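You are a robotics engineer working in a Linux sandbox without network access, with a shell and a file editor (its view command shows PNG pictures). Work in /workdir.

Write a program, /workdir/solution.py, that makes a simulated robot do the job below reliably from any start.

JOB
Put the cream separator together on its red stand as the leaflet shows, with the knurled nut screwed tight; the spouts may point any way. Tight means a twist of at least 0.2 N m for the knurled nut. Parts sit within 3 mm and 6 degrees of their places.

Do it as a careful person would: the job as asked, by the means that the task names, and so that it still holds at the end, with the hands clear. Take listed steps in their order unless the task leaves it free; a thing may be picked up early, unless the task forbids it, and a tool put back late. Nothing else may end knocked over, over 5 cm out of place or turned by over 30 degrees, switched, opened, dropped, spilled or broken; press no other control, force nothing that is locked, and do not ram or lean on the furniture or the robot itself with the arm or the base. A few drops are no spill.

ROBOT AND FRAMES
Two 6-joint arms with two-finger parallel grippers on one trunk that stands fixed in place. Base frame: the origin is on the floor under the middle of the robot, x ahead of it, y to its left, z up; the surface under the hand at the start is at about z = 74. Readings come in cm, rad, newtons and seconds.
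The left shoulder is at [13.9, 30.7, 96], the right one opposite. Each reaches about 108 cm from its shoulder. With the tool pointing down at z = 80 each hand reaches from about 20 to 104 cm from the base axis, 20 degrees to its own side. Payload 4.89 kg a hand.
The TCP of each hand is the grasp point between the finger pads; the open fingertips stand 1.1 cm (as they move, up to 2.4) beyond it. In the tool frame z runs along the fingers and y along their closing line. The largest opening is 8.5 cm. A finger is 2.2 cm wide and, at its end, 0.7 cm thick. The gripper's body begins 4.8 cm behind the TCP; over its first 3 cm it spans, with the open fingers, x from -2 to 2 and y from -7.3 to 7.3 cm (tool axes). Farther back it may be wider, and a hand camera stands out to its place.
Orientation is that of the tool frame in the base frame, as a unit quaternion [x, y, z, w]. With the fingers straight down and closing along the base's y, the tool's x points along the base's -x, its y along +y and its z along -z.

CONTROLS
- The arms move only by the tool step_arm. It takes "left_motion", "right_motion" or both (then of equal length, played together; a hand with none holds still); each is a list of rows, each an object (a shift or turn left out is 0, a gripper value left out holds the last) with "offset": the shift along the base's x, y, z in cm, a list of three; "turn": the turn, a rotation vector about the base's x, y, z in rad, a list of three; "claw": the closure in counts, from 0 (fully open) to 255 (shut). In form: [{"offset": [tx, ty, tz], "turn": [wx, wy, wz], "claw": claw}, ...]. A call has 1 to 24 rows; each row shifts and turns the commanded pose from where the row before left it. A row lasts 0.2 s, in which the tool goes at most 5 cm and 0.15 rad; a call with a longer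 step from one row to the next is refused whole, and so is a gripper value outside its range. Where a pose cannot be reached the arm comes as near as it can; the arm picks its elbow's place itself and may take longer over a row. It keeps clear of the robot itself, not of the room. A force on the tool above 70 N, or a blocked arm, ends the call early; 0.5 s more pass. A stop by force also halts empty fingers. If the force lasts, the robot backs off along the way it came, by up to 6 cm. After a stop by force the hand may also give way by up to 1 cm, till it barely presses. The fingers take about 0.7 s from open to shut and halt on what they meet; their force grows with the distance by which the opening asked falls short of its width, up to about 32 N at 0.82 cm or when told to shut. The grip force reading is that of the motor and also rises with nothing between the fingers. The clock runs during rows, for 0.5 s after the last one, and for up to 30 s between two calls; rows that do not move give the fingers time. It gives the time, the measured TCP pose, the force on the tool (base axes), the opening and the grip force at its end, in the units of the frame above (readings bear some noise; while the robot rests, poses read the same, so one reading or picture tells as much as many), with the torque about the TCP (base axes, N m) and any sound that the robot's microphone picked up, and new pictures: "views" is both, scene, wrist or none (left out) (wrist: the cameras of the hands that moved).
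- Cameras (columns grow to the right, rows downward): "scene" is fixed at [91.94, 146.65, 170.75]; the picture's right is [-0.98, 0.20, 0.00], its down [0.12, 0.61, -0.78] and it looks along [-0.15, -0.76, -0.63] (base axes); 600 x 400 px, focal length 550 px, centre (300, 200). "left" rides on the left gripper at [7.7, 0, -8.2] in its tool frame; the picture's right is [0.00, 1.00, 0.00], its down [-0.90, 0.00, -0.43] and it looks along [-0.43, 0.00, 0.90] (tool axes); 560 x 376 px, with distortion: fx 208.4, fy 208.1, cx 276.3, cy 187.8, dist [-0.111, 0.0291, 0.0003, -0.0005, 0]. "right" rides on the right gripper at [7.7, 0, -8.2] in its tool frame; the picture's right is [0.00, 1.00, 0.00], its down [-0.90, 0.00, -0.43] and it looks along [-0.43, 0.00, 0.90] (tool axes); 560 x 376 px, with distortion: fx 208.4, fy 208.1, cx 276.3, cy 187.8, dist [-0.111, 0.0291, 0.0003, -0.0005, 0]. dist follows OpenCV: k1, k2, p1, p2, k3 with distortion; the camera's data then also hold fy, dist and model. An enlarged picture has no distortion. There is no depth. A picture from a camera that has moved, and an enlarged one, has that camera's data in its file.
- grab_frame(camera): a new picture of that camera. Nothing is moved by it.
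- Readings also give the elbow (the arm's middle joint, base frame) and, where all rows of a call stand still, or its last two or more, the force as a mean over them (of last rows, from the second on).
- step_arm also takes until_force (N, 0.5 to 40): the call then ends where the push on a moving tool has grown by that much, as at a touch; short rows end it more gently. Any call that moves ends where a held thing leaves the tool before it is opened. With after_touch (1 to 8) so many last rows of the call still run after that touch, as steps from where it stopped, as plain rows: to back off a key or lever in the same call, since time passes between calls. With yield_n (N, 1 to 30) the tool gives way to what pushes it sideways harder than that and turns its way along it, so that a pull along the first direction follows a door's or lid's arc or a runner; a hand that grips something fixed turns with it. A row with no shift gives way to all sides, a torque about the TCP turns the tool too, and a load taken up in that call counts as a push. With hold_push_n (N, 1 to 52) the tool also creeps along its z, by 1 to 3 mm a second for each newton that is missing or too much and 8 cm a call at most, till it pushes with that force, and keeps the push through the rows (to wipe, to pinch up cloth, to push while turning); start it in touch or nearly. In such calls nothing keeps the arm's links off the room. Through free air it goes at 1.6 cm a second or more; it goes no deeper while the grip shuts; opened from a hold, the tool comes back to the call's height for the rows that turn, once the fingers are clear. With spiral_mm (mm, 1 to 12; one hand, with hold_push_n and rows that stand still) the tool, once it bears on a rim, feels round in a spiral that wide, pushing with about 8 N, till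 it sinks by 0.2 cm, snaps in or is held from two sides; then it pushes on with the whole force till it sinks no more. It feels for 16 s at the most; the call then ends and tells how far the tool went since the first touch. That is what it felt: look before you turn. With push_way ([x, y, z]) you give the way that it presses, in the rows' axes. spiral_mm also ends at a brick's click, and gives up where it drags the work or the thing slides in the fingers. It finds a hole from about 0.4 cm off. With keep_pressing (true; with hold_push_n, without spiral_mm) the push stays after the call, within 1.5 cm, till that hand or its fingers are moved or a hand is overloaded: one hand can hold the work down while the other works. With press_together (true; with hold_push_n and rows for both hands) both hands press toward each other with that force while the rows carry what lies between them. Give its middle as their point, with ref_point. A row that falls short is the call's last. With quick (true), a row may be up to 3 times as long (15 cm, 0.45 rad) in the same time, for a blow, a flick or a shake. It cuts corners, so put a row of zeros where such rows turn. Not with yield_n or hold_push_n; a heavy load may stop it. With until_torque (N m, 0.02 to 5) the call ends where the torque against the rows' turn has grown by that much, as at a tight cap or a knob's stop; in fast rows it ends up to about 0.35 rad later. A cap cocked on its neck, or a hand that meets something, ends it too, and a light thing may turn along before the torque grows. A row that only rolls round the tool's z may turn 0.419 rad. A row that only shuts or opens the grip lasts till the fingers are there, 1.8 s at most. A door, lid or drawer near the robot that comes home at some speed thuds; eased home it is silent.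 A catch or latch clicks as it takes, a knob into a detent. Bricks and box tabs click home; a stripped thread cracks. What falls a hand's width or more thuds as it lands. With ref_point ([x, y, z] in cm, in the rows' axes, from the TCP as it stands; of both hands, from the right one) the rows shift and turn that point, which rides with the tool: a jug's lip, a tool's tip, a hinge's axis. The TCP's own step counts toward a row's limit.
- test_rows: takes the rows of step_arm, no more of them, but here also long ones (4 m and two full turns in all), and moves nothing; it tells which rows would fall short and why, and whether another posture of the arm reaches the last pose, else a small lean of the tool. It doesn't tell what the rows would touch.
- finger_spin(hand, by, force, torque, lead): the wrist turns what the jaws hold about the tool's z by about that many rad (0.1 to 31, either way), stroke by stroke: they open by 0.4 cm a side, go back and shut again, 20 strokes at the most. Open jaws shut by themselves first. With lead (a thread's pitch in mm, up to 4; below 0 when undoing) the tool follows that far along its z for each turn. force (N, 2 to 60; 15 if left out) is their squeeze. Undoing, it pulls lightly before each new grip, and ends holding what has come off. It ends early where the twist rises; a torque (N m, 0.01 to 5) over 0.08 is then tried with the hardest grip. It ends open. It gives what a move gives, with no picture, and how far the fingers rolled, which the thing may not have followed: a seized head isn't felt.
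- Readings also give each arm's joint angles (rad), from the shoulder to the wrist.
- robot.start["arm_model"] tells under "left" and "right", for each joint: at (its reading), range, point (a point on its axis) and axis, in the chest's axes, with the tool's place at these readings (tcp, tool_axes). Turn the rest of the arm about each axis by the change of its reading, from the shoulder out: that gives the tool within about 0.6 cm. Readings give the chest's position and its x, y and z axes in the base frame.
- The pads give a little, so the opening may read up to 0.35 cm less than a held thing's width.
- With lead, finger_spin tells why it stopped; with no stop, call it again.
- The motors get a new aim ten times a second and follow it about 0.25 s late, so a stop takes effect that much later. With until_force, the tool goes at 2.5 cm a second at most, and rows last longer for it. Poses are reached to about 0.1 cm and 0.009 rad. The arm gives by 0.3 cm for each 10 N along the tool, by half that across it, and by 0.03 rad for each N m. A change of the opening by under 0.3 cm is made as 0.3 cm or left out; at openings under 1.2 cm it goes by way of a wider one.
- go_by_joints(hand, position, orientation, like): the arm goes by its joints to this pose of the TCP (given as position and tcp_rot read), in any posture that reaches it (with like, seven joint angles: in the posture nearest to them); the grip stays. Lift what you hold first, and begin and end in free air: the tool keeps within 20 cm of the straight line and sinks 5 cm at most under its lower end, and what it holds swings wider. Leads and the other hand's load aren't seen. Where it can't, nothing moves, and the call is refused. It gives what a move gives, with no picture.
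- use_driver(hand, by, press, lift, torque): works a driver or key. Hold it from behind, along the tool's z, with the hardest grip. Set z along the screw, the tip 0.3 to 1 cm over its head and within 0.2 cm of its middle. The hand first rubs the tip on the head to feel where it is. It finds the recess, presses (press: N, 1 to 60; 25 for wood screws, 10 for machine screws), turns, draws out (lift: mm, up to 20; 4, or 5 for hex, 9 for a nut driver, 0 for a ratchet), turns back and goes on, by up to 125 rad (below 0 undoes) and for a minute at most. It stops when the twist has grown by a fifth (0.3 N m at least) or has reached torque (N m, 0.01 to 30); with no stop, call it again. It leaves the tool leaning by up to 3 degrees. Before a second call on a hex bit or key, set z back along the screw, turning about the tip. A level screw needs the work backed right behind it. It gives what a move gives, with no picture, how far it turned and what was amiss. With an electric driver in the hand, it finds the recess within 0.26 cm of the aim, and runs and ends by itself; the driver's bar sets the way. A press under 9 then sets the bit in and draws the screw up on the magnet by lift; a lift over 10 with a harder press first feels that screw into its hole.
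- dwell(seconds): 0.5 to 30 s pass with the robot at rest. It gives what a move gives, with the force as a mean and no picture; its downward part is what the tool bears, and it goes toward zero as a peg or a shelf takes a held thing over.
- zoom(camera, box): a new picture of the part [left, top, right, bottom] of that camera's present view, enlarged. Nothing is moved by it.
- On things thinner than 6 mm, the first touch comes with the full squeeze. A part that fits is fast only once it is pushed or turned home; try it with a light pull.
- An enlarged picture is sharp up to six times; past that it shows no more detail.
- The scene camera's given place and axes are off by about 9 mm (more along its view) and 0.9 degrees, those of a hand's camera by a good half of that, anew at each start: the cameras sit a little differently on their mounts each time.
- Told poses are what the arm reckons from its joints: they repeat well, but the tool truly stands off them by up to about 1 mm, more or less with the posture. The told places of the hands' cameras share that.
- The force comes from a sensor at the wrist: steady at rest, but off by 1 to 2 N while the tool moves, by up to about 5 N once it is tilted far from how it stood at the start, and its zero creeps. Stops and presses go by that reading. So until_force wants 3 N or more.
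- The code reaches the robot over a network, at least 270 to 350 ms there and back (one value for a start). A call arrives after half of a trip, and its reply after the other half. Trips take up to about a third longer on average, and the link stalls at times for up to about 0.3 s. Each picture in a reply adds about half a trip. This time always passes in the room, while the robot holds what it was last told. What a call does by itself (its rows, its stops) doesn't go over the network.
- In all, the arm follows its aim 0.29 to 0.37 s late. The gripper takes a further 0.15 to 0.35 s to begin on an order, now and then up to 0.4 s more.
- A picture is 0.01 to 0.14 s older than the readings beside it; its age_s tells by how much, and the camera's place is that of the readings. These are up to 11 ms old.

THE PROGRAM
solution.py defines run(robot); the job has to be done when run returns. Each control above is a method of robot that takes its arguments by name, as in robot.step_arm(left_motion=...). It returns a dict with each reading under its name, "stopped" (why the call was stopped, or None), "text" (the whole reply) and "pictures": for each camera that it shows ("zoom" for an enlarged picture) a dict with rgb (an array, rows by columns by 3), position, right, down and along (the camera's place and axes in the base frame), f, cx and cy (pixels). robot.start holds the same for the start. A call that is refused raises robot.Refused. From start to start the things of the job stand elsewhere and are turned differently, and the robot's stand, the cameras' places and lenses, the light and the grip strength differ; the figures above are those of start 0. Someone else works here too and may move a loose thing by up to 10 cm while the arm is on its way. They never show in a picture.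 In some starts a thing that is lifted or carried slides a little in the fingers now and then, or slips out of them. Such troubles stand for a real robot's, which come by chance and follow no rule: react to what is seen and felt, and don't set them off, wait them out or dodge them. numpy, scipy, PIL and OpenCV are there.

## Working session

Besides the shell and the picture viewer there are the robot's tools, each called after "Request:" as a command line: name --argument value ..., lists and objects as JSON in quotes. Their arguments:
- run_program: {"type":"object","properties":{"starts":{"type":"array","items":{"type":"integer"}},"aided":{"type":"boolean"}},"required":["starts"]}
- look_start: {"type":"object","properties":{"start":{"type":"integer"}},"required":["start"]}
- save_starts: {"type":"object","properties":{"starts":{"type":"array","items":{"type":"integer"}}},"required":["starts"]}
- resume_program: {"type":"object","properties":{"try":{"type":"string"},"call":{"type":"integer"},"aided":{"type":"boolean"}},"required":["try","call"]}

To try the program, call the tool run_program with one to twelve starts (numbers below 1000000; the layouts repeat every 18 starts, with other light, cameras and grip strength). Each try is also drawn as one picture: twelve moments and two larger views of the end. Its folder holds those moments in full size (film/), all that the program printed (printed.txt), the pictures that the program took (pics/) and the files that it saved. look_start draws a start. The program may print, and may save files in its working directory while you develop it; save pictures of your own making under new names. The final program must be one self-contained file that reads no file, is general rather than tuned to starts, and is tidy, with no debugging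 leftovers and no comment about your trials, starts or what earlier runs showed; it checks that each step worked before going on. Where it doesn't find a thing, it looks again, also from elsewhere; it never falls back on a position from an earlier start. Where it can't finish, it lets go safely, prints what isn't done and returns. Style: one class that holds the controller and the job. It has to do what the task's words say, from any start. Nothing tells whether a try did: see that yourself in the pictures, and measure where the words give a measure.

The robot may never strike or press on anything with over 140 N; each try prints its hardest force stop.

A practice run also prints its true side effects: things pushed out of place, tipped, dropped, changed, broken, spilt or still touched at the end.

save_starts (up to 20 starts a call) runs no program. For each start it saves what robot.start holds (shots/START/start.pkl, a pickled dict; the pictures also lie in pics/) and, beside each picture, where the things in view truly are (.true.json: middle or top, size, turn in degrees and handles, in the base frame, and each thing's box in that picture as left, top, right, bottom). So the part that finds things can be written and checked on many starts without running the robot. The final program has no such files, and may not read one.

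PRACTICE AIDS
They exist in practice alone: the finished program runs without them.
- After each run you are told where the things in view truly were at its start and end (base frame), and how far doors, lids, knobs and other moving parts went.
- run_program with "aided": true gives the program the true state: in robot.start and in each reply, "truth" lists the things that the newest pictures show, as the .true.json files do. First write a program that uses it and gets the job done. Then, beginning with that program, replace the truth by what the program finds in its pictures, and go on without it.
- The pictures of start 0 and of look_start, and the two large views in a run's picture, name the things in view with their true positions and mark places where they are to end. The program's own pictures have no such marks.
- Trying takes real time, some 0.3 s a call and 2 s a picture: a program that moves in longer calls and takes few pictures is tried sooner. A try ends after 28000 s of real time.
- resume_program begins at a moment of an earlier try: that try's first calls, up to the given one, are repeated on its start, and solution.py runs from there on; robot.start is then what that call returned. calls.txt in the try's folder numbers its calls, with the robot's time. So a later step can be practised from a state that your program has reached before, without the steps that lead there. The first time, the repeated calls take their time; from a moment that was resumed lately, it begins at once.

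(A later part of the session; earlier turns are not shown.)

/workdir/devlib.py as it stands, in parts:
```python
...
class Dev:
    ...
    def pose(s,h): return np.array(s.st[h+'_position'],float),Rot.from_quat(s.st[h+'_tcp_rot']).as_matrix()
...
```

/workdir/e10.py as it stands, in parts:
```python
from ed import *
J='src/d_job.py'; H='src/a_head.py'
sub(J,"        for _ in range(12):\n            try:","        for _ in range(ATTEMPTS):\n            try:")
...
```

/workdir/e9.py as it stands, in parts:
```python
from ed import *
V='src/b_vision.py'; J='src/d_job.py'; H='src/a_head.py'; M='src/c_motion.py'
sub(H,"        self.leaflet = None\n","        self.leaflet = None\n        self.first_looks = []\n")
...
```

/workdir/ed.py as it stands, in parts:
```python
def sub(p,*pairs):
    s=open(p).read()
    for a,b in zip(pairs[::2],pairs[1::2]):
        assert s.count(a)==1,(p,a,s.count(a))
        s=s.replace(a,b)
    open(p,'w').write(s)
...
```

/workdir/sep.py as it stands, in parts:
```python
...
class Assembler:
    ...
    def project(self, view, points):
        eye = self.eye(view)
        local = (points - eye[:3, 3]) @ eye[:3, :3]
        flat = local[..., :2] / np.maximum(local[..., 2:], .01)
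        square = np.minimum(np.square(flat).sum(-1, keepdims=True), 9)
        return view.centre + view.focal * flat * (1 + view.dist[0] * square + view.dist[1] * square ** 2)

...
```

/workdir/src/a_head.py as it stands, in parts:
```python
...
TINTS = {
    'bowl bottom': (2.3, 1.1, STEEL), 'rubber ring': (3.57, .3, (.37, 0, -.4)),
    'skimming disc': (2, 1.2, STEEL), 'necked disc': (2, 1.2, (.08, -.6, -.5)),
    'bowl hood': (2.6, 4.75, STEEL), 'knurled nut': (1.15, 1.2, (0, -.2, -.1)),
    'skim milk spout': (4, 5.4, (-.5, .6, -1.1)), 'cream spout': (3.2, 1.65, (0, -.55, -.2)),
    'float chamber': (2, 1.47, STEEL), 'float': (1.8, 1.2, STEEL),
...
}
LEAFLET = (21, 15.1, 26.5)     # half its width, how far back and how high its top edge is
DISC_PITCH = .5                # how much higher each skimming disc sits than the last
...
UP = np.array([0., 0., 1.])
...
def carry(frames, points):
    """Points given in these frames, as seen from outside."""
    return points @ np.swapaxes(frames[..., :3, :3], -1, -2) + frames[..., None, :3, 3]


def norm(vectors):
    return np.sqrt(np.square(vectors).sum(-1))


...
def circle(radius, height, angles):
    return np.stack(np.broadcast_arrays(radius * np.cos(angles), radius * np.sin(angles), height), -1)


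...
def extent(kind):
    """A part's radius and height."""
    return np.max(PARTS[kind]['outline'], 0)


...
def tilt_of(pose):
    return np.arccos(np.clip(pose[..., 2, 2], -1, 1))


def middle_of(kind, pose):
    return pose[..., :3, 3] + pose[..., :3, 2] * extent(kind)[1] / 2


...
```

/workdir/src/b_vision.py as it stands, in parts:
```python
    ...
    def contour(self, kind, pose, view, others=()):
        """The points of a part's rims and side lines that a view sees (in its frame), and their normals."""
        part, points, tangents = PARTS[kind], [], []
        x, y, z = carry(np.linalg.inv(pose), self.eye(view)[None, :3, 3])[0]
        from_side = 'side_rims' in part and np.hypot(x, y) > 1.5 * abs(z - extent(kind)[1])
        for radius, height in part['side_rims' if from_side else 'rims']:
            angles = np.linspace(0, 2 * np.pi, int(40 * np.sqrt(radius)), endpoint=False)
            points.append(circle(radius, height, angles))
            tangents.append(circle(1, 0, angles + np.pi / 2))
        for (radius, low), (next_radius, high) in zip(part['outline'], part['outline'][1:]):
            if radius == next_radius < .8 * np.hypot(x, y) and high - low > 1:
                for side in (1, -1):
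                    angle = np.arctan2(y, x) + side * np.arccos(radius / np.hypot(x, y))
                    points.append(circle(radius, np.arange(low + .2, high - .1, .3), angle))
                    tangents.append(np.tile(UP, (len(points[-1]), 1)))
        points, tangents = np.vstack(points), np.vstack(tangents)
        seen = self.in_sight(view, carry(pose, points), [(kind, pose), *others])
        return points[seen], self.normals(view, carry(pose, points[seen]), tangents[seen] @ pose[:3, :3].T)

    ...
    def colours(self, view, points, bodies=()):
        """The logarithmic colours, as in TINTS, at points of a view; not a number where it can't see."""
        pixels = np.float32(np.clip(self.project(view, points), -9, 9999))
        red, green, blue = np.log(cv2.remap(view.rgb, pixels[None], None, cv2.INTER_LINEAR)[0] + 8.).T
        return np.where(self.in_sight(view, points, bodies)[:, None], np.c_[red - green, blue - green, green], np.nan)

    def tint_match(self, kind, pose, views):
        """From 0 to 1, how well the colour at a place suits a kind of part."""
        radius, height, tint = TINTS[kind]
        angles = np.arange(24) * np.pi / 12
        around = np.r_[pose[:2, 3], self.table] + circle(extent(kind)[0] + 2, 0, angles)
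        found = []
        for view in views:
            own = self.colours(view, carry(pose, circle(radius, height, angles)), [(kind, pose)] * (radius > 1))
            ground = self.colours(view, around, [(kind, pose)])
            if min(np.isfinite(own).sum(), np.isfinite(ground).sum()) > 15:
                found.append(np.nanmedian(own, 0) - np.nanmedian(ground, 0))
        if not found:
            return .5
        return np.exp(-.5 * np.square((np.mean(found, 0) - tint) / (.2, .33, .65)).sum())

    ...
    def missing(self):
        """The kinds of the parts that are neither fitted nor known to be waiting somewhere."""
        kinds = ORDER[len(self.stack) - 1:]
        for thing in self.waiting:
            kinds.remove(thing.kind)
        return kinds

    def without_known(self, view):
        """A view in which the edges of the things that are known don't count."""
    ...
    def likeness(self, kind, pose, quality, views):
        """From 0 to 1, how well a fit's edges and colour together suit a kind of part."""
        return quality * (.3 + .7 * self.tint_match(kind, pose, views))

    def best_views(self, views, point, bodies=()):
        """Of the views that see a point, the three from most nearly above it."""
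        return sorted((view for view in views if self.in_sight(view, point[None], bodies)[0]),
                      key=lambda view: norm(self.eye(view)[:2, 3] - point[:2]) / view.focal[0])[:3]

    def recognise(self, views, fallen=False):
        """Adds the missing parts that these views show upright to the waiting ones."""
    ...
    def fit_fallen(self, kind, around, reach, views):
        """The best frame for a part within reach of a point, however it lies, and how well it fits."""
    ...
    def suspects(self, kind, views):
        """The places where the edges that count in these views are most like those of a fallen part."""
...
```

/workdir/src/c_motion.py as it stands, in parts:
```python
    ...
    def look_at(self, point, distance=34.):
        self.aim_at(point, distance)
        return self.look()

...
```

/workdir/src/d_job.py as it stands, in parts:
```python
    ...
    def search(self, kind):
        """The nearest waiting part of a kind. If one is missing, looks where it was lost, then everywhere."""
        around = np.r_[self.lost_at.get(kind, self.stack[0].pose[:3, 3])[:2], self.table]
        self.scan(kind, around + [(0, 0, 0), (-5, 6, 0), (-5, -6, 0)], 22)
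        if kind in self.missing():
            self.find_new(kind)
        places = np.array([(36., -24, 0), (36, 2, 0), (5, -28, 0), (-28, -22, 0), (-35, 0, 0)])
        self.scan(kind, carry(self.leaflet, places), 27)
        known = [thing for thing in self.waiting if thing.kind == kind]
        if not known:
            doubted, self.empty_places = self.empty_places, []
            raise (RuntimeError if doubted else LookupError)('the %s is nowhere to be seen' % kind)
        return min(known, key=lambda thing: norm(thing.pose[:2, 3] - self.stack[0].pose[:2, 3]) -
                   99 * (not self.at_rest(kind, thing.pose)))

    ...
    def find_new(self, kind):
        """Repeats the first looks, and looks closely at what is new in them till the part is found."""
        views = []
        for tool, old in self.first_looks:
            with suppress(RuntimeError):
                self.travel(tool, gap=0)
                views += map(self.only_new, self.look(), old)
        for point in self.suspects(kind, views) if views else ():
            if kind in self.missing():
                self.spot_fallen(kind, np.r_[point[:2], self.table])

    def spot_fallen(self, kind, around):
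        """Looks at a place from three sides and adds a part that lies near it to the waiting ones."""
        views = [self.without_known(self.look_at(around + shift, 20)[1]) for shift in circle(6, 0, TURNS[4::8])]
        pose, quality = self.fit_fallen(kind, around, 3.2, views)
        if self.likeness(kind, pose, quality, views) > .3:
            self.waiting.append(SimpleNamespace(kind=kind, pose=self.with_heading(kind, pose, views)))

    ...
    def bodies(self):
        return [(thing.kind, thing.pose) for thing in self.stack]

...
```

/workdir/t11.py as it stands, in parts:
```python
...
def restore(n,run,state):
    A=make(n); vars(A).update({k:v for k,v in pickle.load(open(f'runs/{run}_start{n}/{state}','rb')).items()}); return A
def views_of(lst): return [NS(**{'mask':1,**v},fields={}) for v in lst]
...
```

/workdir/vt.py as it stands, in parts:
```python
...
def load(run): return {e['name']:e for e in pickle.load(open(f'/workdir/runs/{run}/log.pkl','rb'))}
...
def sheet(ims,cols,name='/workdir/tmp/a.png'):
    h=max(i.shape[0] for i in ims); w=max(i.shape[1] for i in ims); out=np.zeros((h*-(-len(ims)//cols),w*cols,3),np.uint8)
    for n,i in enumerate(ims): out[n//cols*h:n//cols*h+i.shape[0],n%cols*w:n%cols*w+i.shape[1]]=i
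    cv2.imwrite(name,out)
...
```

```bash
cd /workdir; for n in 1 17; do echo == $n; grep -E "DROP|TOPPLE|FALLEN|SUSPECTS|PRINT|LAY|GIVEUP|grip knur|recognise kn|fit knur|Trace|Error" runs/030_start$n/log.txt | grep -A60 -m1 "TOPPLE knur" | cut -c1-210; done
```

```text
== 1
247   607 TOPPLE knurled nut 1.5 [43.95  2.42 80.47]
247   607 PRINT Trying again: the knurled nut slipped from the fingers
271   639 SUSPECTS knurled nut cpu 26 #4:0.50@32,17 #0:0.47@42,-9 #9:0.35@44,27 #3:0.34@37,24 #5:0.29@31,10 #10:0.27@35,1 TRUE [41.4 -9.7] [73.6, 77.3] tilt 90 yaw 73.0
280   675 FALLEN knurled nut [32.44 17.06] 3.2 [30.28 16.64 75.63] low 74.02 tilt 70 q 0.51 like 0.45 TRUE [41.4 -9.7] [73.6, 77.3] tilt 90 yaw 73.0
280   675   grip knurled nut [31.81 15.59 77.03 -0.6   0.    0.62] direct True part tilt 70
282   681    fit knurled nut q0.13 [29.77 16.9  75.43] d [-0.05 -0.06  0.  ] tilt [39.  58.1] TRUE [41.4 -9.7] [73.6, 77.3] tilt 90 yaw 73.0
282   681    fit knurled nut q0.62 [29.85 16.92 75.61] d [ 0.03 -0.04  0.18] tilt [53.4 69.2] TRUE [41.4 -9.7] [73.6, 77.3] tilt 90 yaw 73.0
282   681 FALLEN knurled nut [30.28 16.64] 2.4 [31.63 16.09 75.53] low 74.00 tilt 93 q 0.53 like 0.49 TRUE [41.4 -9.7] [73.6, 77.3] tilt 90 yaw 73.0
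282   681   grip knurled nut [31.85 15.38 76.76 -0.66 -0.    0.63] direct True part tilt 87
284   684    fit knurled nut q0.62 [29.89 16.95 75.61] d [ 0.05  0.03 -0.  ] tilt [53.3 69.3] TRUE [41.4 -9.7] [73.6, 77.3] tilt 90 yaw 73.0
287   690 PRINT Trying again: the fingers met something over the knurled nut
287   690   grip knurled nut [30.92 16.16 76.84  2.49 -0.    0.12] direct False part tilt 87
290   698    fit knurled nut q0.11 [29.4  16.93 75.61] d [-0.49 -0.03  0.  ] tilt [54.  68.7] TRUE [41.4 -9.7] [73.6, 77.3] tilt 90 yaw 73.0
290   698    fit knurled nut q0.62 [30.51 17.4  75.74] d [0.62 0.44 0.13] tilt [69.  89.6] TRUE [41.4 -9.7] [73.6, 77.3] tilt 90 yaw 73.0
290   698 FALLEN knurled nut [30.37 16.59] 2.4 [31.71 15.79 75.67] low 74.06 tilt 67 q 0.73 like 0.63 TRUE [41.4 -9.7] [73.6, 77.3] tilt 90 yaw 73.0
290   698   grip knurled nut [30.76 16.53 77.39 -0.66  0.   -0.12] direct True part tilt 67
293   707    fit knurled nut q0.08 [32.33 15.62 75.43] d [ 0.18  0.16 -0.  ] tilt [-40.9 -53. ] TRUE [41.4 -9.7] [73.6, 77.3] tilt 90 yaw 73.0
293   707    fit knurled nut q0.07 [31.89 15.27 75.45] d [-0.26 -0.19  0.01] tilt [-34.7 -46.8] TRUE [41.4 -9.7] [73.6, 77.3] tilt 90 yaw 73.0
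293   707 FALLEN knurled nut [31.71 15.79] 2.4 [31.02 17.63 75.56] low 73.95 tilt 61 q 0.50 like 0.48 TRUE [41.4 -9.7] [73.6, 77.3] tilt 90 yaw 73.0
293   707 PRINT Trying again: the knurled nut is not where it was
317   737 SUSPECTS knurled nut cpu 26 #0:0.47@42,-9 #5:0.44@32,17 #8:0.36@43,28 #3:0.32@43,26 #4:0.30@28,7 #11:0.29@36,1 TRUE [41.4 -9.7] [73.6, 77.3] tilt 90 yaw 73.0
326   772 FALLEN knurled nut [41.68 -8.53] 3.2 [37.9  -7.94 75.52] low 74.02 tilt 90 q 0.38 like 0.35 TRUE [41.4 -9.7] [73.6, 77.3] tilt 90 yaw 73.0
326   772   grip knurled nut [36.51 -9.35 76.55  0.79 -0.   -0.67] direct True part tilt 90
328   780    fit knurled nut q0.11 [38.53 -8.29 75.52] d [ 0.21 -0.78 -0.  ] tilt [ 66.2 -60.9] TRUE [41.4 -9.7] [73.6, 77.3] tilt 90 yaw 73.0
328   780    fit knurled nut q0.10 [38.61 -8.21 75.41] d [ 0.28 -0.69 -0.11] tilt [ 61.3 -60.6] TRUE [41.4 -9.7] [73.6, 77.3] tilt 90 yaw 73.0
328   780 FALLEN knurled nut [37.9  -7.94] 2.4 [37.06 -9.74 75.56] low 74.17 tilt 38 q 0.27 like 0.22 TRUE [41.4 -9.7] [73.6, 77.3] tilt 90 yaw 73.0
328   780 PRINT Trying again: the knurled nut is not where it was
352   813 SUSPECTS knurled nut cpu 28 #0:0.47@42,-9 #13:0.45@42,-8 #5:0.42@33,17 #10:0.35@43,28 #4:0.34@43,26 #6:0.32@28,7 TRUE [41.4 -9.7] [73.6, 77.3] tilt 90 yaw 73.0
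361   851 FALLEN knurled nut [41.65 -8.56] 3.2 [37.96 -7.97 75.97] low 74.46 tilt 89 q 0.37 like 0.35 TRUE [41.4 -9.7] [73.6, 77.3] tilt 90 yaw 73.0
361   851   grip knurled nut [36.59 -9.36 77.04  0.79  0.   -0.65] direct True part tilt 89
363   859    fit knurled nut q0.07 [38.68 -8.09 75.95] d [ 0.3  -0.55 -0.01] tilt [ 63.8 -61.9] TRUE [41.4 -9.7] [73.6, 77.3] tilt 90 yaw 73.0
363   859    fit knurled nut q0.13 [38.42 -8.5  75.51] d [ 0.03 -0.96 -0.45] tilt [ 64.5 -63.4] TRUE [41.4 -9.7] [73.6, 77.3] tilt 90 yaw 73.0
363   859 FALLEN knurled nut [37.96 -7.97] 2.4 [36.69 -9.24 75.58] low 74.17 tilt 39 q 0.27 like 0.22 TRUE [41.4 -9.7] [73.6, 77.3] tilt 90 yaw 73.0
363   859 PRINT Trying again: the knurled nut is not where it was
387   891 SUSPECTS knurled nut cpu 27 #0:0.47@42,-8 #8:0.44@32,17 #4:0.34@38,24 #10:0.32@44,27 #9:0.30@35,2 #7:0.29@28,7 TRUE [41.4 -9.7] [73.6, 77.3] tilt 90 yaw 73.0
396   928 FALLEN knurled nut [41.8  -8.32] 3.2 [41.78 -8.25 75.52] low 74.02 tilt 90 q 0.39 like 0.33 TRUE [41.4 -9.7] [73.6, 77.3] tilt 90 yaw 73.0
396   928   grip knurled nut [43.62 -8.98 76.55 -3.52 -0.   -0.67] direct True part tilt 90
399   938    fit knurled nut q0.56 [40.84 -9.43 75.5 ] d [-0.38 -1.41 -0.02] tilt [29.9 84.9] TRUE [41.4 -9.7] [73.6, 77.3] tilt 90 yaw 73.0
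399   938   grip knurled nut [ 43.27 -10.29  76.53  -3.48  -0.    -0.67] direct True part tilt 90
401   941    fit knurled nut q0.64 [40.71 -9.42 75.51] d [-0.13  0.02  0.01] tilt [26.  86.2] TRUE [41.4 -9.7] [73.6, 77.3] tilt 90 yaw 73.0
408   955 DROP knurled nut 6 [ 45.29  -6.64 102.88]
408   955 PRINT Trying again: the knurled nut slipped from the fingers
432   986 SUSPECTS knurled nut cpu 28 #5:0.42@32,17 #3:0.35@37,24 #12:0.33@28,7 #8:0.31@44,27 #4:0.28@31,10 #7:0.22@35,2 TRUE [ 37.3 -27.8] [-0.4, 3.3] tilt 90 yaw -105.0
441  1023 FALLEN knurled nut [37.39 23.55] 3.2 [37.13 25.36 75.63] low 74.02 tilt 70 q 0.47 like 0.42 TRUE [ 37.3 -27.8] [-0.4, 3.3] tilt 90 yaw -105.0
441  1023   grip knurled nut [38.2  24.64 77.29  2.55 -0.   -0.17] direct True part tilt 70
444  1034    fit knurled nut q0.02 [35.99 25.92 75.43] d [-0.68  0.25  0.  ] tilt [39.1 58. ] TRUE [ 37.3 -27.8] [-0.4, 3.3] tilt 90 yaw -105.0
444  1034    fit knurled nut q0.07 [36.18 26.02 75.47] d [-0.48  0.35  0.04] tilt [39.8 63.9] TRUE [ 37.3 -27.8] [-0.4, 3.3] tilt 90 yaw -105.0
444  1034 FALLEN knurled nut [37.13 25.36] 2.4 [34.92 25.72 76.5 ] low 75.02 tilt 45 q 0.62 like 0.45 TRUE [ 37.3 -27.8] [-0.4, 3.3] tilt 90 yaw -105.0
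444  1034   grip knurled nut [34.32 26.3  78.63 -0.77  0.    0.01] direct True part tilt 45
447  1043    fit knurled nut q0.11 [34.58 25.93 76.07] d [-0.64  0.5  -0.01] tilt [-31.3 -32.3] TRUE [ 37.3 -27.8] [-0.4, 3.3] tilt 90 yaw -105.0
447  1043    fit knurled nut q0.09 [34.71 25.91 75.83] d [-0.51  0.49 -0.25] tilt [-31.2 -32.7] TRUE [ 37.3 -27.8] [-0.4, 3.3] tilt 90 yaw -105.0
447  1043 FALLEN knurled nut [34.92 25.72] 2.4 [35.94 24.84 76.32] low 74.73 tilt 59 q 0.54 like 0.50 TRUE [ 37.3 -27.8] [-0.4, 3.3] tilt 90 yaw -105.0
447  1043 PRINT Trying again: the knurled nut is not where it was
471  1074 SUSPECTS knurled nut cpu 30 #4:0.49@33,17 #3:0.36@38,24 #10:0.33@43,28 #5:0.29@28,7 #7:0.28@35,2 #8:0.20@53,31 TRUE [ 37.3 -27.8] [-0.4, 3.3] tilt 90 yaw -105.0
480  1113 FALLEN knurled nut [32.55 17.18] 3.2 [30.58 17.1  75.63] low 74.02 tilt 70 q 0.52 like 0.46 TRUE [ 37.3 -27.8] [-0.4, 3.3] tilt 90 yaw -105.0
480  1113   grip knurled nut [31.63 16.34 77.29  2.51  0.   -0.17] direct True part tilt 70
483  1124    fit knurled nut q0.08 [29.93 18.06 75.43] d [-0.2   0.62  0.  ] tilt [41.2 56.6] TRUE [ 37.3 -27.8] [-0.4, 3.3] tilt 90 yaw -105.0
483  1124    fit knurled nut q0.08 [30.03 17.91 75.65] d [-0.1   0.47  0.22] tilt [42.8 58.5] TRUE [ 37.3 -27.8] [-0.4, 3.3] tilt 90 yaw -105.0
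483  1124 FALLEN knurled nut [30.58 17.1 ] 2.4 [28.42 17.88 75.5 ] low 74.02 tilt 45 q 0.48 like 0.46 TRUE [ 37.3 -27.8] [-0.4, 3.3] tilt 90 yaw -105.0
483  1124 PRINT Trying again: the knurled nut is not where it was
483  1124 GIVEUP the knurled nut could not be fitted
== 17
208   452 TOPPLE knurled nut 1.5 [43.95 15.82 81.  ]
208   452 PRINT Trying again: the knurled nut slipped from the fingers
232   485 SUSPECTS knurled nut cpu 25 #2:0.35@40,21 #8:0.29@60,24 #1:0.27@50,29 #7:0.25@30,10 #6:0.22@35,0 #0:0.21@43,16 TRUE [43.7 15.8] [74.8, 78.5] tilt 90 yaw -17.0
241   520 FALLEN knurled nut [40.49 20.59] 3.2 [40.07 20.07 75.62] low 74.01 tilt 70 q 0.44 like 0.36 TRUE [43.7 15.8] [74.8, 78.5] tilt 90 yaw -17.0
241   520   grip knurled nut [40.49 18.62 77.27  1.85  0.   -0.32] direct True part tilt 70
243   529    fit knurled nut q0.08 [40.16 20.89 75.41] d [ 0.24  0.28 -0.  ] tilt [67.3 19.4] TRUE [43.7 15.8] [74.8, 78.5] tilt 90 yaw -17.0
243   529    fit knurled nut q0.10 [40.17 20.88 75.3 ] d [ 0.25  0.27 -0.12] tilt [63.8 17.9] TRUE [43.7 15.8] [74.8, 78.5] tilt 90 yaw -17.0
243   529 FALLEN knurled nut [40.07 20.07] 2.4 [37.65 20.47 75.49] low 74.01 tilt 45 q 0.57 like 0.50 TRUE [43.7 15.8] [74.8, 78.5] tilt 90 yaw -17.0
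243   529   grip knurled nut [36.86 21.23 77.54 -0.76  0.   -0.19] direct True part tilt 45
245   536    fit knurled nut q0.07 [37.36 20.35 75.06] d [-0.59  0.18 -0.01] tilt [-31.  -32.6] TRUE [43.7 15.8] [74.8, 78.5] tilt 90 yaw -17.0
245   536    fit knurled nut q0.12 [37.56 19.98 74.5 ] d [-0.4  -0.2  -0.57] tilt [-28.8 -29.3] TRUE [43.7 15.8] [74.8, 78.5] tilt 90 yaw -17.0
245   536 FALLEN knurled nut [37.65 20.47] 2.4 [39.51 20.22 75.8 ] low 74.26 tilt 52 q 0.57 like 0.47 TRUE [43.7 15.8] [74.8, 78.5] tilt 90 yaw -17.0
245   536   grip knurled nut [40.01 18.78 77.39 -1.23 -0.    0.7 ] direct True part tilt 52
247   541    fit knurled nut q0.07 [39.84 20.55 75.43] d [ 0.49 -0.12 -0.  ] tilt [48.7 17.1] TRUE [43.7 15.8] [74.8, 78.5] tilt 90 yaw -17.0
247   541    fit knurled nut q0.08 [39.74 20.9  75.51] d [0.39 0.24 0.08] tilt [44.6 18.9] TRUE [43.7 15.8] [74.8, 78.5] tilt 90 yaw -17.0
247   541 FALLEN knurled nut [39.51 20.22] 2.4 [40.12 19.76 75.51] low 74.01 tilt 90 q 0.55 like 0.48 TRUE [43.7 15.8] [74.8, 78.5] tilt 90 yaw -17.0
247   541 PRINT Trying again: the knurled nut is not where it was
256   552 recognise knurled  42.1,9.0 MISSING []
256   552   grip knurled nut [42.13  9.   76.62 -0.26  0.   -0.  ] direct True part tilt 0
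258   556    fit knurled nut q0.06 [41.89  9.1  74.  ] d [-0.25  0.1  -0.01] tilt [0. 0.] TRUE [43.7 15.8] [74.8, 78.5] tilt 90 yaw -17.0
258   556    fit knurled nut q0.08 [42.2   8.86 73.86] d [ 0.07 -0.14 -0.14] tilt [1.  3.7] TRUE [43.7 15.8] [74.8, 78.5] tilt 90 yaw -17.0
258   556 PRINT Trying again: the knurled nut is not where it was
261   559 recognise knurled  43.7,15.5 MISSING []
261   559   grip knurled nut [43.71 15.55 76.62 -0.79  0.   -0.  ] direct True part tilt 0
263   562    fit knurled nut q0.12 [43.38 15.42 73.99] d [-0.33 -0.13 -0.01] tilt [0. 0.] TRUE [43.7 15.8] [74.8, 78.5] tilt 90 yaw -17.0
263   562    fit knurled nut q0.22 [44.42 15.13 73.98] d [ 0.71 -0.42 -0.03] tilt [13.9 -3.4] TRUE [43.7 15.8] [74.8, 78.5] tilt 90 yaw -17.0
263   562 PRINT Trying again: the knurled nut is not where it was
287   592 SUSPECTS knurled nut cpu 27 #2:0.37@41,21 #8:0.33@60,24 #1:0.27@50,29 #7:0.25@30,10 #13:0.21@35,-0 #11:0.21@41,23 TRUE [43.7 15.8] [74.8, 78.5] tilt 90 yaw -17.0
296   629 FALLEN knurled nut [60.13 24.42] 3.2 [59.72 24.84 75.51] low 74.01 tilt 90 q 0.32 like 0.27 TRUE [43.7 15.8] [74.8, 78.5] tilt 90 yaw -17.0
305   641 FALLEN knurled nut [40.63 20.71] 3.2 [37.12 20.94 75.32] low 73.76 tilt 99 q 0.51 like 0.47 TRUE [43.7 15.8] [74.8, 78.5] tilt 90 yaw -17.0
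305   641   grip knurled nut [36.35 21.69 76.45 -0.77  0.   -0.22] direct False part tilt 99
307   646    fit knurled nut q0.12 [38.11 20.18 75.41] d [ 0.56 -0.35  0.  ] tilt [-69.6 -69.8] TRUE [43.7 15.8] [74.8, 78.5] tilt 90 yaw -17.0
307   646    fit knurled nut q0.23 [37.78 20.97 75.27] d [ 0.23  0.45 -0.14] tilt [-77.4 -75.9] TRUE [43.7 15.8] [74.8, 78.5] tilt 90 yaw -17.0
307   646 FALLEN knurled nut [37.12 20.94] 2.4 [35.5  22.65 76.49] low 74.93 tilt 53 q 0.74 like 0.63 TRUE [43.7 15.8] [74.8, 78.5] tilt 90 yaw -17.0
307   646   grip knurled nut [36.65 21.53 77.7  -0.77  0.    0.93] direct True part tilt 53
309   650    fit knurled nut q0.01 [35.15 22.99 76.13] d [0. 0. 0.] tilt [37.1 37.9] TRUE [43.7 15.8] [74.8, 78.5] tilt 90 yaw -17.0
309   650    fit knurled nut q0.01 [35.15 22.99 76.13] d [0. 0. 0.] tilt [37.1 37.9] TRUE [43.7 15.8] [74.8, 78.5] tilt 90 yaw -17.0
309   650 FALLEN knurled nut [35.5  22.65] 2.4 [33.08 22.36 76.08] low 75.01 tilt 20 q 0.07 like 0.06 TRUE [43.7 15.8] [74.8, 78.5] tilt 90 yaw -17.0
309   650 PRINT Trying again: the knurled nut is not where it was
333   680 SUSPECTS knurled nut cpu 25 #2:0.37@40,21 #1:0.27@50,28 #9:0.25@60,25 #7:0.25@30,10 #0:0.23@44,17 #11:0.20@41,22 TRUE [43.7 15.8] [74.8, 78.5] tilt 90 yaw -17.0
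342   715 FALLEN knurled nut [40.44 20.57] 3.2 [37.74 21.83 76.41] low 74.85 tilt 98 q 0.44 like 0.40 TRUE [43.7 15.8] [74.8, 78.5] tilt 90 yaw -17.0
342   715   grip knurled nut [36.96 22.56 77.41 -0.76  0.   -0.21] direct False part tilt 98
344   721    fit knurled nut q0.12 [37.9 21.2 76.5] d [-0.27 -0.22  0.  ] tilt [-67.3 -71.5] TRUE [43.7 15.8] [74.8, 78.5] tilt 90 yaw -17.0
344   721    fit knurled nut q0.20 [38.35 22.36 75.96] d [ 0.17  0.94 -0.53] tilt [-73.4 -73.5] TRUE [43.7 15.8] [74.8, 78.5] tilt 90 yaw -17.0
344   721 FALLEN knurled nut [37.74 21.83] 2.4 [36.62 23.78 76.6 ] low 75.02 tilt 55 q 0.78 like 0.72 TRUE [43.7 15.8] [74.8, 78.5] tilt 90 yaw -17.0
344   721   grip knurled nut [37.66 22.78 78.41  2.38  0.   -0.37] direct True part tilt 55
347   730    fit knurled nut q0.07 [36.37 23.94 76.26] d [ 0.11 -0.19 -0.  ] tilt [38.4 39.9] TRUE [43.7 15.8] [74.8, 78.5] tilt 90 yaw -17.0
347   730    fit knurled nut q0.06 [36.24 24.03 76.14] d [-0.02 -0.1  -0.12] tilt [39.1 39.8] TRUE [43.7 15.8] [74.8, 78.5] tilt 90 yaw -17.0
347   730 FALLEN knurled nut [36.62 23.78] 2.4 [35.46 25.51 75.55] low 74.10 tilt 42 q 0.63 like 0.41 TRUE [43.7 15.8] [74.8, 78.5] tilt 90 yaw -17.0
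347   730   grip knurled nut [34.77 26.21 77.66 -0.79  0.   -0.13] direct True part tilt 42
350   738    fit knurled nut q0.12 [36.17 24.83 75.11] d [ 0.43 -0.39  0.  ] tilt [-29.6 -29.6] TRUE [43.7 15.8] [74.8, 78.5] tilt 90 yaw -17.0
350   738    fit knurled nut q0.08 [35.97 24.86 75.36] d [ 0.23 -0.37  0.25] tilt [-29.9 -25.5] TRUE [43.7 15.8] [74.8, 78.5] tilt 90 yaw -17.0
350   738 FALLEN knurled nut [35.46 25.51] 2.4 [38.54 24.58 75.35] low 73.81 tilt 51 q 0.64 like 0.63 TRUE [43.7 15.8] [74.8, 78.5] tilt 90 yaw -17.0
350   738 PRINT Trying again: the knurled nut is not clearly seen
374   769 SUSPECTS knurled nut cpu 28 #2:0.35@41,21 #8:0.31@60,24 #12:0.29@41,21 #1:0.27@50,28 #6:0.24@37,4 #7:0.23@30,10 TRUE [43.7 15.8] [74.8, 78.5] tilt 90 yaw -17.0
383   806 FALLEN knurled nut [60.21 24.38] 3.2 [60.04 24.8  75.51] low 74.01 tilt 90 q 0.32 like 0.28 TRUE [43.7 15.8] [74.8, 78.5] tilt 90 yaw -17.0
392   818 FALLEN knurled nut [40.62 20.64] 3.2 [40.05 20.02 75.62] low 74.01 tilt 70 q 0.43 like 0.37 TRUE [43.7 15.8] [74.8, 78.5] tilt 90 yaw -17.0
392   818   grip knurled nut [40.52 18.59 77.27  1.89 -0.   -0.32] direct True part tilt 70
394   826    fit knurled nut q0.08 [39.86 20.75 75.41] d [-0.01  0.19 -0.  ] tilt [66.9 20.6] TRUE [43.7 15.8] [74.8, 78.5] tilt 90 yaw -17.0
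394   826    fit knurled nut q0.09 [39.88 20.63 75.53] d [0.01 0.07 0.11] tilt [65.2 21.2] TRUE [43.7 15.8] [74.8, 78.5] tilt 90 yaw -17.0
394   826 FALLEN knurled nut [40.05 20.02] 2.4 [38.16 19.55 76.44] low 74.97 tilt 44 q 0.57 like 0.49 TRUE [43.7 15.8] [74.8, 78.5] tilt 90 yaw -17.0
```

```bash
cd /workdir; cat > t41.py <<'E'
from t11 import *
import glob
def st(n,run='030'):
    return restore(n,run,os.path.basename(sorted(glob.glob(f'runs/{run}_start{n}/state*suspects*'))[-1]))
def true_pose(t):
    return np.array(t['centre'],float)
if __name__=='__main__':
  ims=[]
  for run,n in [('030',k) for k in (1,13,4,15,17,9)]:
    try: F=pickle.load(open(f'runs/{run}_start{n}/fallen.pkl','rb'))
    except: continue
    if not F: continue
    A=st(n); k=0
    for i,(c,kind,around,views,T) in enumerate(F):
        t=[t for t in T or [] if t['name']==kind]
        if kind!='knurled nut' or not t: continue
        p=np.array(t[0]['centre'])
        if around is not None and norm(around[:2]-p[:2])<3 and len(views)==3 and k<2:
            print(n,i,c,p,t[0]['tilt'],t[0]['yaw']); k+=1
            for v in views_of(views):
                u=A.project(v,p[None])[0].astype(int); im=cv2.copyMakeBorder(v.rgb[:,:,::-1],60,60,60,60,0)[u[1]:u[1]+120,u[0]:u[0]+120]
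                ims.append(cv2.resize(im,None,fx=2.5,fy=2.5,interpolation=cv2.INTER_CUBIC))
  sheet(ims,6)
E
python3 t41.py; for n in 13 4 15 9; do echo == $n; grep -E "DROP|TOPPLE|FALLEN|SUSPECTS|PRINT|LAY|GIVEUP|grip knur|recognise kn|Trace|Error" runs/030_start$n/log.txt | grep -A14 -m1 "TOPPLE knur" | cut -c1-190; done
```

```text
1 11 326 [41.4 -9.7 75.4] 90 73.0
1 14 361 [41.4 -9.7 75.4] 90 73.0
13 4 256 [33.4 11.3 78.8] 180 158.0
== 13
204   489 TOPPLE knurled nut 1.5 [35.1  14.29 82.92]
204   489 PRINT Trying again: the knurled nut slipped from the fingers
207   494 recognise knurled  33.5,11.3 MISSING []
207   494   grip knurled nut [33.51 11.27 76.62 -2.36 -0.    0.  ] direct True part tilt 0
209   499   grip knurled nut [33.45 11.38 77.64 -2.36 -0.01 -0.05] direct True part tilt 3
211   501 FALLEN knurled nut [33.37 11.33] 2.4 [33.34 11.3  75.61] low 75.01 tilt 0 q 0.58 like 0.36 TRUE [33.4 11.4] [75.2, 76.4] tilt 180 yaw 158.0
218   516 DROP knurled nut 6 [ 33.44  11.33 111.34]
218   516 PRINT Trying again: the knurled nut slipped from the fingers
221   520 recognise knurled  33.7,11.1 MISSING []
221   520   grip knurled nut [33.69 11.11 76.62 -2.36  0.   -0.  ] direct True part tilt 0
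223   524 PRINT Trying again: the knurled nut is not where it was
247   555 SUSPECTS knurled nut cpu 27 #0:0.49@34,11 #7:0.44@33,11 #13:0.25@32,13 #1:0.24@50,29 #5:0.22@35,5 #9:0.22@34,0 TRUE [33.4 11.3] [78.2, 79.4] tilt 180 yaw 158.0
256   591 FALLEN knurled nut [33.63 11.43] 3.2 [33.54 11.36 75.61] low 75.01 tilt 0 q 0.80 like 0.67 TRUE [33.4 11.3] [78.2, 79.4] tilt 180 yaw 158.0
256   591   grip knurled nut [33.54 11.36 77.62 -2.36  0.    0.  ] direct True part tilt 0
258   598 FALLEN knurled nut [33.54 11.36] 2.4 [33.38 11.29 75.61] low 75.01 tilt 0 q 0.57 like 0.37 TRUE [33.4 11.3] [78.2, 79.4] tilt 180 yaw 158.0
== 4
192   450 TOPPLE knurled nut 1.5 [ 33.37 -68.55  79.76]
192   450 PRINT Trying again: the knurled nut slipped from the fingers
196   457 recognise knurled  36.4,-68.5 MISSING []
196   457   grip knurled nut [ 36.39 -68.46  76.6   -0.79   0.    -0.  ] direct True part tilt 0
198   461 PRINT Trying again: the knurled nut is not where it was
201   464 recognise knurled  32.0,-64.2 MISSING []
201   464   grip knurled nut [ 32.02 -64.22  76.6   -0.79   0.    -0.  ] direct True part tilt 0
210   482 DROP knurled nut 6 [ 36.64 -59.91 102.77]
210   482 PRINT Trying again: the knurled nut slipped from the fingers
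213   484 recognise knurled  32.1,-63.8 MISSING []
213   484   grip knurled nut [ 32.15 -63.76  76.6   -0.79   0.    -0.  ] direct True part tilt 0
227   513 PRINT The separator is put together.
== 15
150   332 TOPPLE knurled nut 1.5 [31.7  12.15 80.57]
150   332 PRINT Trying again: the knurled nut slipped from the fingers
153   336 recognise knurled  29.3,15.2 MISSING []
153   336   grip knurled nut [29.31 15.17 76.62 -0.79  0.    0.  ] direct True part tilt 0
162   353 DROP knurled nut 6 [ 35.09  17.69 102.78]
162   353 PRINT Trying again: the knurled nut slipped from the fingers
165   355 recognise knurled  26.7,13.7 MISSING []
165   355   grip knurled nut [26.67 13.68 76.62 -0.79 -0.    0.  ] direct True part tilt 0
178   379 PRINT The separator is put together.
== 9
146   329 TOPPLE knurled nut 1.5 [36.46  6.04 81.07]
146   329 PRINT Trying again: the knurled nut slipped from the fingers
149   334 recognise knurled  34.5,4.8 MISSING []
149   334   grip knurled nut [34.47  4.78 76.62 -0.26  0.    0.  ] direct True part tilt 0
151   337   grip knurled nut [34.67  4.91 77.73 -0.26  0.01  0.01] direct True part tilt 1
160   354 DROP knurled nut 6 [ 34.67   5.01 111.31]
160   354 PRINT Trying again: the knurled nut slipped from the fingers
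163   356 recognise knurled  34.9,4.6 MISSING []
163   356   grip knurled nut [34.86  4.56 76.62 -0.26  0.    0.  ] direct True part tilt 0
165   360   grip knurled nut [34.84  4.75 77.62 -0.26 -0.   -0.01] direct True part tilt 1
172   374 PRINT Trying again: the knurled nut slipped from the fingers
175   376 recognise knurled  35.2,4.6 MISSING []
175   376   grip knurled nut [35.24  4.61 76.62 -0.26  0.    0.  ] direct True part tilt 0
177   380   grip knurled nut [35.18  4.83 77.75 -0.    0.01  0.  ] direct True part tilt 0
191   408 PRINT The separator is put together.
```

View /workdir/tmp/a.png

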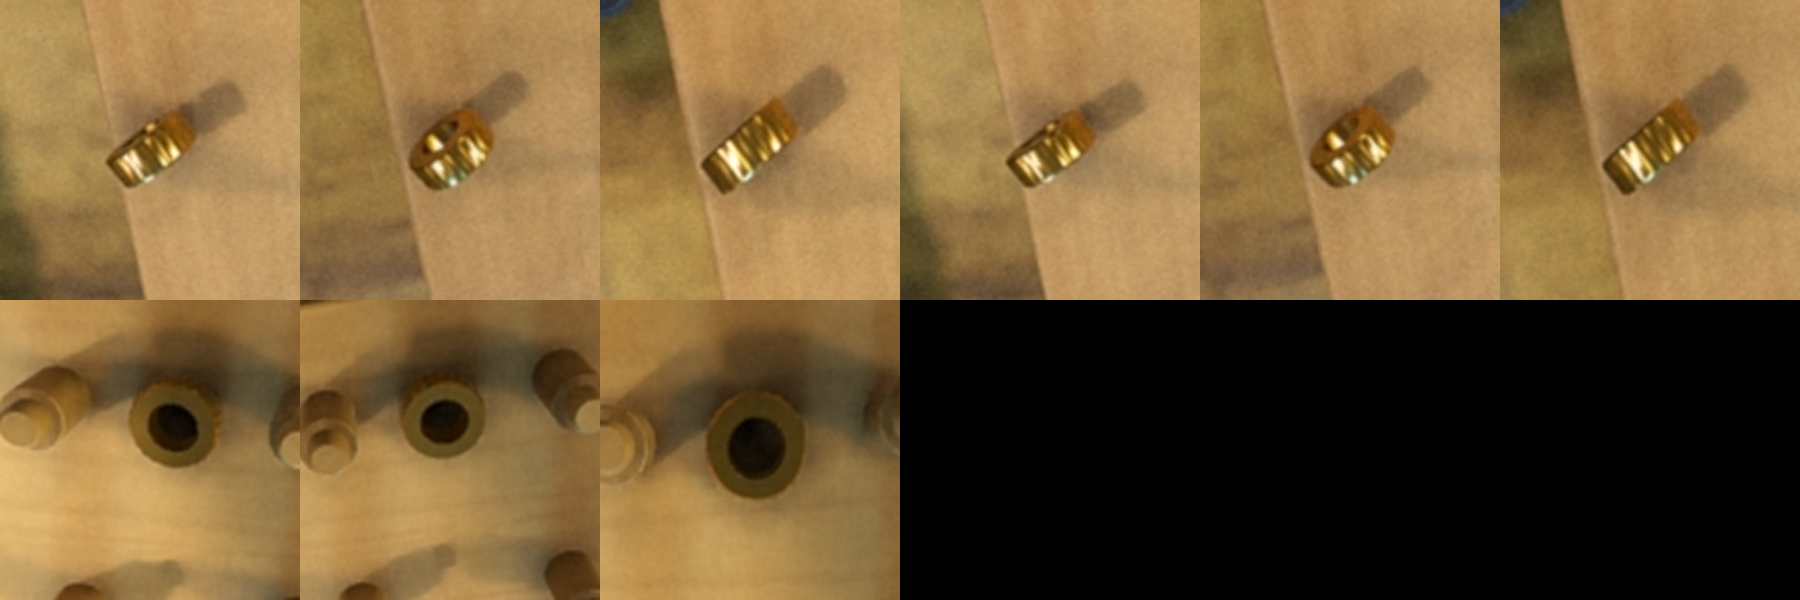

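```bash
cd /workdir; cat > e11.py <<'E'
from ed import *
V='src/b_vision.py'; J='src/d_job.py'; H='src/a_head.py'; M='src/c_motion.py'
sub(H,"LEAFLET = (21,","KNURL = (1.5, .6, (.1, -.8, -.4))     # the same for the nut's ribbed wall, which shows when it has tipped\nLEAFLET = (21,")
sub(V,"        radius, height, tint = TINTS[kind]\n","        radius, height, tint = KNURL if shows_knurl(kind, pose) else TINTS[kind]\n")
sub(V,"        points, tangents = np.vstack(points), np.vstack(tangents)\n","""        if shows_knurl(kind, pose):
            points.append(circle(*KNURL[:2], np.arange(72) * np.pi / 36))
            tangents.append(np.tile(UP, (72, 1)))
        points, tangents = np.vstack(points), np.vstack(tangents)
""")
sub(H,"def middle_of(","""def shows_knurl(kind, pose):
    return kind == 'knurled nut' and tilt_of(pose) > .5


def middle_of(""")
sub(J,"""            if kind in self.missing():
                self.spot_fallen(kind, np.r_[point[:2], self.table])
""","""            with suppress(RuntimeError):
                if kind in self.missing():
                    self.spot_fallen(kind, np.r_[point[:2], self.table])
""","""            if kind in self.missing():
                views += self.look_at(point, distance)
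                self.recognise(views[-4:], fallen=True)
""","""            with suppress(RuntimeError):
                if kind in self.missing():
                    views += self.look_at(point, distance)
                    self.recognise(views[-4:], fallen=True)
""")
E
python3 e11.py; cat > t42.py <<'E'
from t41 import *
def tints(A,kind,pose,views):
    r,h,t=KNURL; ang=np.arange(24)*np.pi/12; around=np.r_[pose[:2,3],74]+circle(extent(kind)[0]+2,0,ang)
    return np.nanmean([np.nanmedian(A.colours(v,carry(pose,circle(r,h,ang)),[(kind,pose)]),0)-np.nanmedian(A.colours(v,around,[(kind,pose)]),0) for v in views],0)
for run,n in (('030',1),('030',17),('029',1),('029',17)):
    F=pickle.load(open(f'runs/{run}_start{n}/fallen.pkl','rb')); A=st(n,run); A.empty_places=[]; k=0; sus=0
    for i,(c,kind,around,views,T) in enumerate(F):
        t=[t for t in T or [] if t['name']==kind]
        if kind!='knurled nut' or not t: continue
        p=np.array(t[0]['centre']); V_=views_of(views)
        if p[2]<70: continue
        if around is None:
            if sus: continue
            sus=1
            if run=='030': print(run,n,'SUSPECTS',np.round(A.suspects(kind,V_),1).tolist(),'true',p)
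            near=A.best_views([A.without_known(v) for v in V_],p,A.bodies())
            if near: P,q=A.fit_fallen(kind,p,3.2,near); print('   at truth',middle_of(kind,P),p,f'tilt {np.degrees(tilt_of(P)):.0f} q {q:.2f} like {A.likeness(kind,P,q,near):.2f}',tints(A,kind,P,near))
        elif len(views)==3 and k<5:
            k+=1; V_=[A.without_known(v) for v in V_]; P,q=A.fit_fallen(kind,around,3.2,V_)
            print(run,n,c,around[:2],middle_of(kind,P),'true',p,f'tilt {np.degrees(tilt_of(P)):.0f} q {q:.2f} like {A.likeness(kind,P,q,V_):.2f}',tints(A,kind,P,V_))
E
time python3 t42.py
```

```text
030 1 SUSPECTS [[41.8, -9.0, 75.1], [32.5, 17.1, 75.5], [40.9, 22.6, 75.1], [31.4, 9.4, 75.6]] true [41.4 -9.7 75.4]
   at truth [41.83 -8.99 75.1 ] [41.4 -9.7 75.4] tilt 20 q 0.29 like 0.26 [ 0.01  0.02 -0.16]
030 1 280 [32.44 17.06] [36.06 16.19 75.1 ] true [41.4 -9.7 75.4] tilt 20 q 0.29 like 0.27 [-0.01 -0.   -0.15]
030 1 326 [41.68 -8.53] [41.28 -9.66 75.33] true [41.4 -9.7 75.4] tilt 88 q 0.48 like 0.41 [ 0.1  -0.57 -0.47]
030 1 361 [41.65 -8.56] [41.25 -9.59 75.52] true [41.4 -9.7 75.4] tilt 90 q 0.57 like 0.38 [ 0.07 -0.43 -0.43]
030 1 396 [41.8  -8.32] [41.27 -9.64 75.41] true [41.4 -9.7 75.4] tilt 91 q 0.49 like 0.40 [ 0.1  -0.55 -0.48]
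030 17 SUSPECTS [[43.2, 16.1, 75.6], [41.3, 20.7, 75.6], [35.9, 14.9, 76.1], [30.9, 8.7, 74.6]] true [43.7 15.8 76.6]
   at truth [43.25 15.99 76.08] [43.7 15.8 76.6] tilt 20 q 0.22 like 0.20 [-0.1   0.09 -0.11]
030 17 241 [40.49 20.59] [40.84 20.34 75.08] true [43.7 15.8 76.6] tilt 20 q 0.23 like 0.19 [ 0.02 -0.03 -0.19]
030 17 296 [60.13 24.42] [63.09 23.36 75.08] true [43.7 15.8 76.6] tilt 20 q 0.11 like 0.09 [ 0.01 -0.04  0.2 ]
030 17 305 [40.63 20.71] [40.77 20.44 75.08] true [43.7 15.8 76.6] tilt 20 q 0.21 like 0.17 [ 0.02 -0.01 -0.19]
030 17 342 [40.44 20.57] [42.05 21.04 76.08] true [43.7 15.8 76.6] tilt 20 q 0.23 like 0.21 [ 0.04 -0.03 -0.13]
030 17 383 [60.21 24.38] [63.15 23.1  74.61] true [43.7 15.8 76.6] tilt 0 q 0.12 like 0.10 [ 0.   -0.05  0.19]
   at truth [55.67 -8.81 75.52] [55.8 -8.8 75.4] tilt 90 q 0.45 like 0.36 [ 0.09 -0.53 -0.38]
029 1 274 [65.67 57.34] [64.83 59.44 76.52] true [55.8 -8.8 75.4] tilt 90 q 0.22 like 0.08 [ 0.02 -0.1  -0.04]
029 1 328 [88.72  0.56] [88.72  0.56 74.62] true [55.8 -8.8 75.4] tilt 0 q 0.00 like 0.00 [nan nan nan]
029 1 337 [49.13 24.29] [48.32 21.08 75.62] true [55.8 -8.8 75.4] tilt 0 q 0.14 like 0.12 [-0.02 -0.01  0.06]
029 1 372 [88.31  0.17] [88.31  0.17 74.62] true [55.8 -8.8 75.4] tilt 0 q 0.00 like 0.00 [nan nan nan]
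029 1 381 [ 42.   -10.12] [ 40.99 -12.73  75.52] true [55.8 -8.8 75.4] tilt 90 q 0.32 like 0.11 [-0.01 -0.07 -0.09]
   at truth [89.14 58.88 75.62] [89.  59.1 75.4] tilt 70 q 0.34 like 0.23 [ 0.07 -0.44 -0.45]
029 17 874 [27.26  4.07] [29.45  5.47 75.08] true [89.  59.1 75.4] tilt 20 q 0.16 like 0.13 [-0.01  0.01  0.11]
029 17 913 [104.64  80.44] [103.74  80.05  75.08] true [89.  59.1 75.4] tilt 20 q 0.16 like 0.13 [ 0.02 -0.04 -0.1 ]
029 17 922 [39.11 -7.85] [36.42 -9.23 76.08] true [89.  59.1 75.4] tilt 20 q 0.13 like 0.12 [ 0.02 -0.03 -0.13]
029 17 961 [ 47.14 -19.92] [ 49.1  -19.52  77.29] true [89.  59.1 75.4] tilt 91 q 0.25 like 0.08 [ 0.01 -0.05 -0.04]
029 17 996 [ 47.15 -19.95] [ 50.18 -20.47  76.51] true [89.  59.1 75.4] tilt 90 q 0.19 like 0.07 [ 0.01 -0.04 -0.08]
real	1m55.292s
user	1m51.322s
sys	0m1.855s
```

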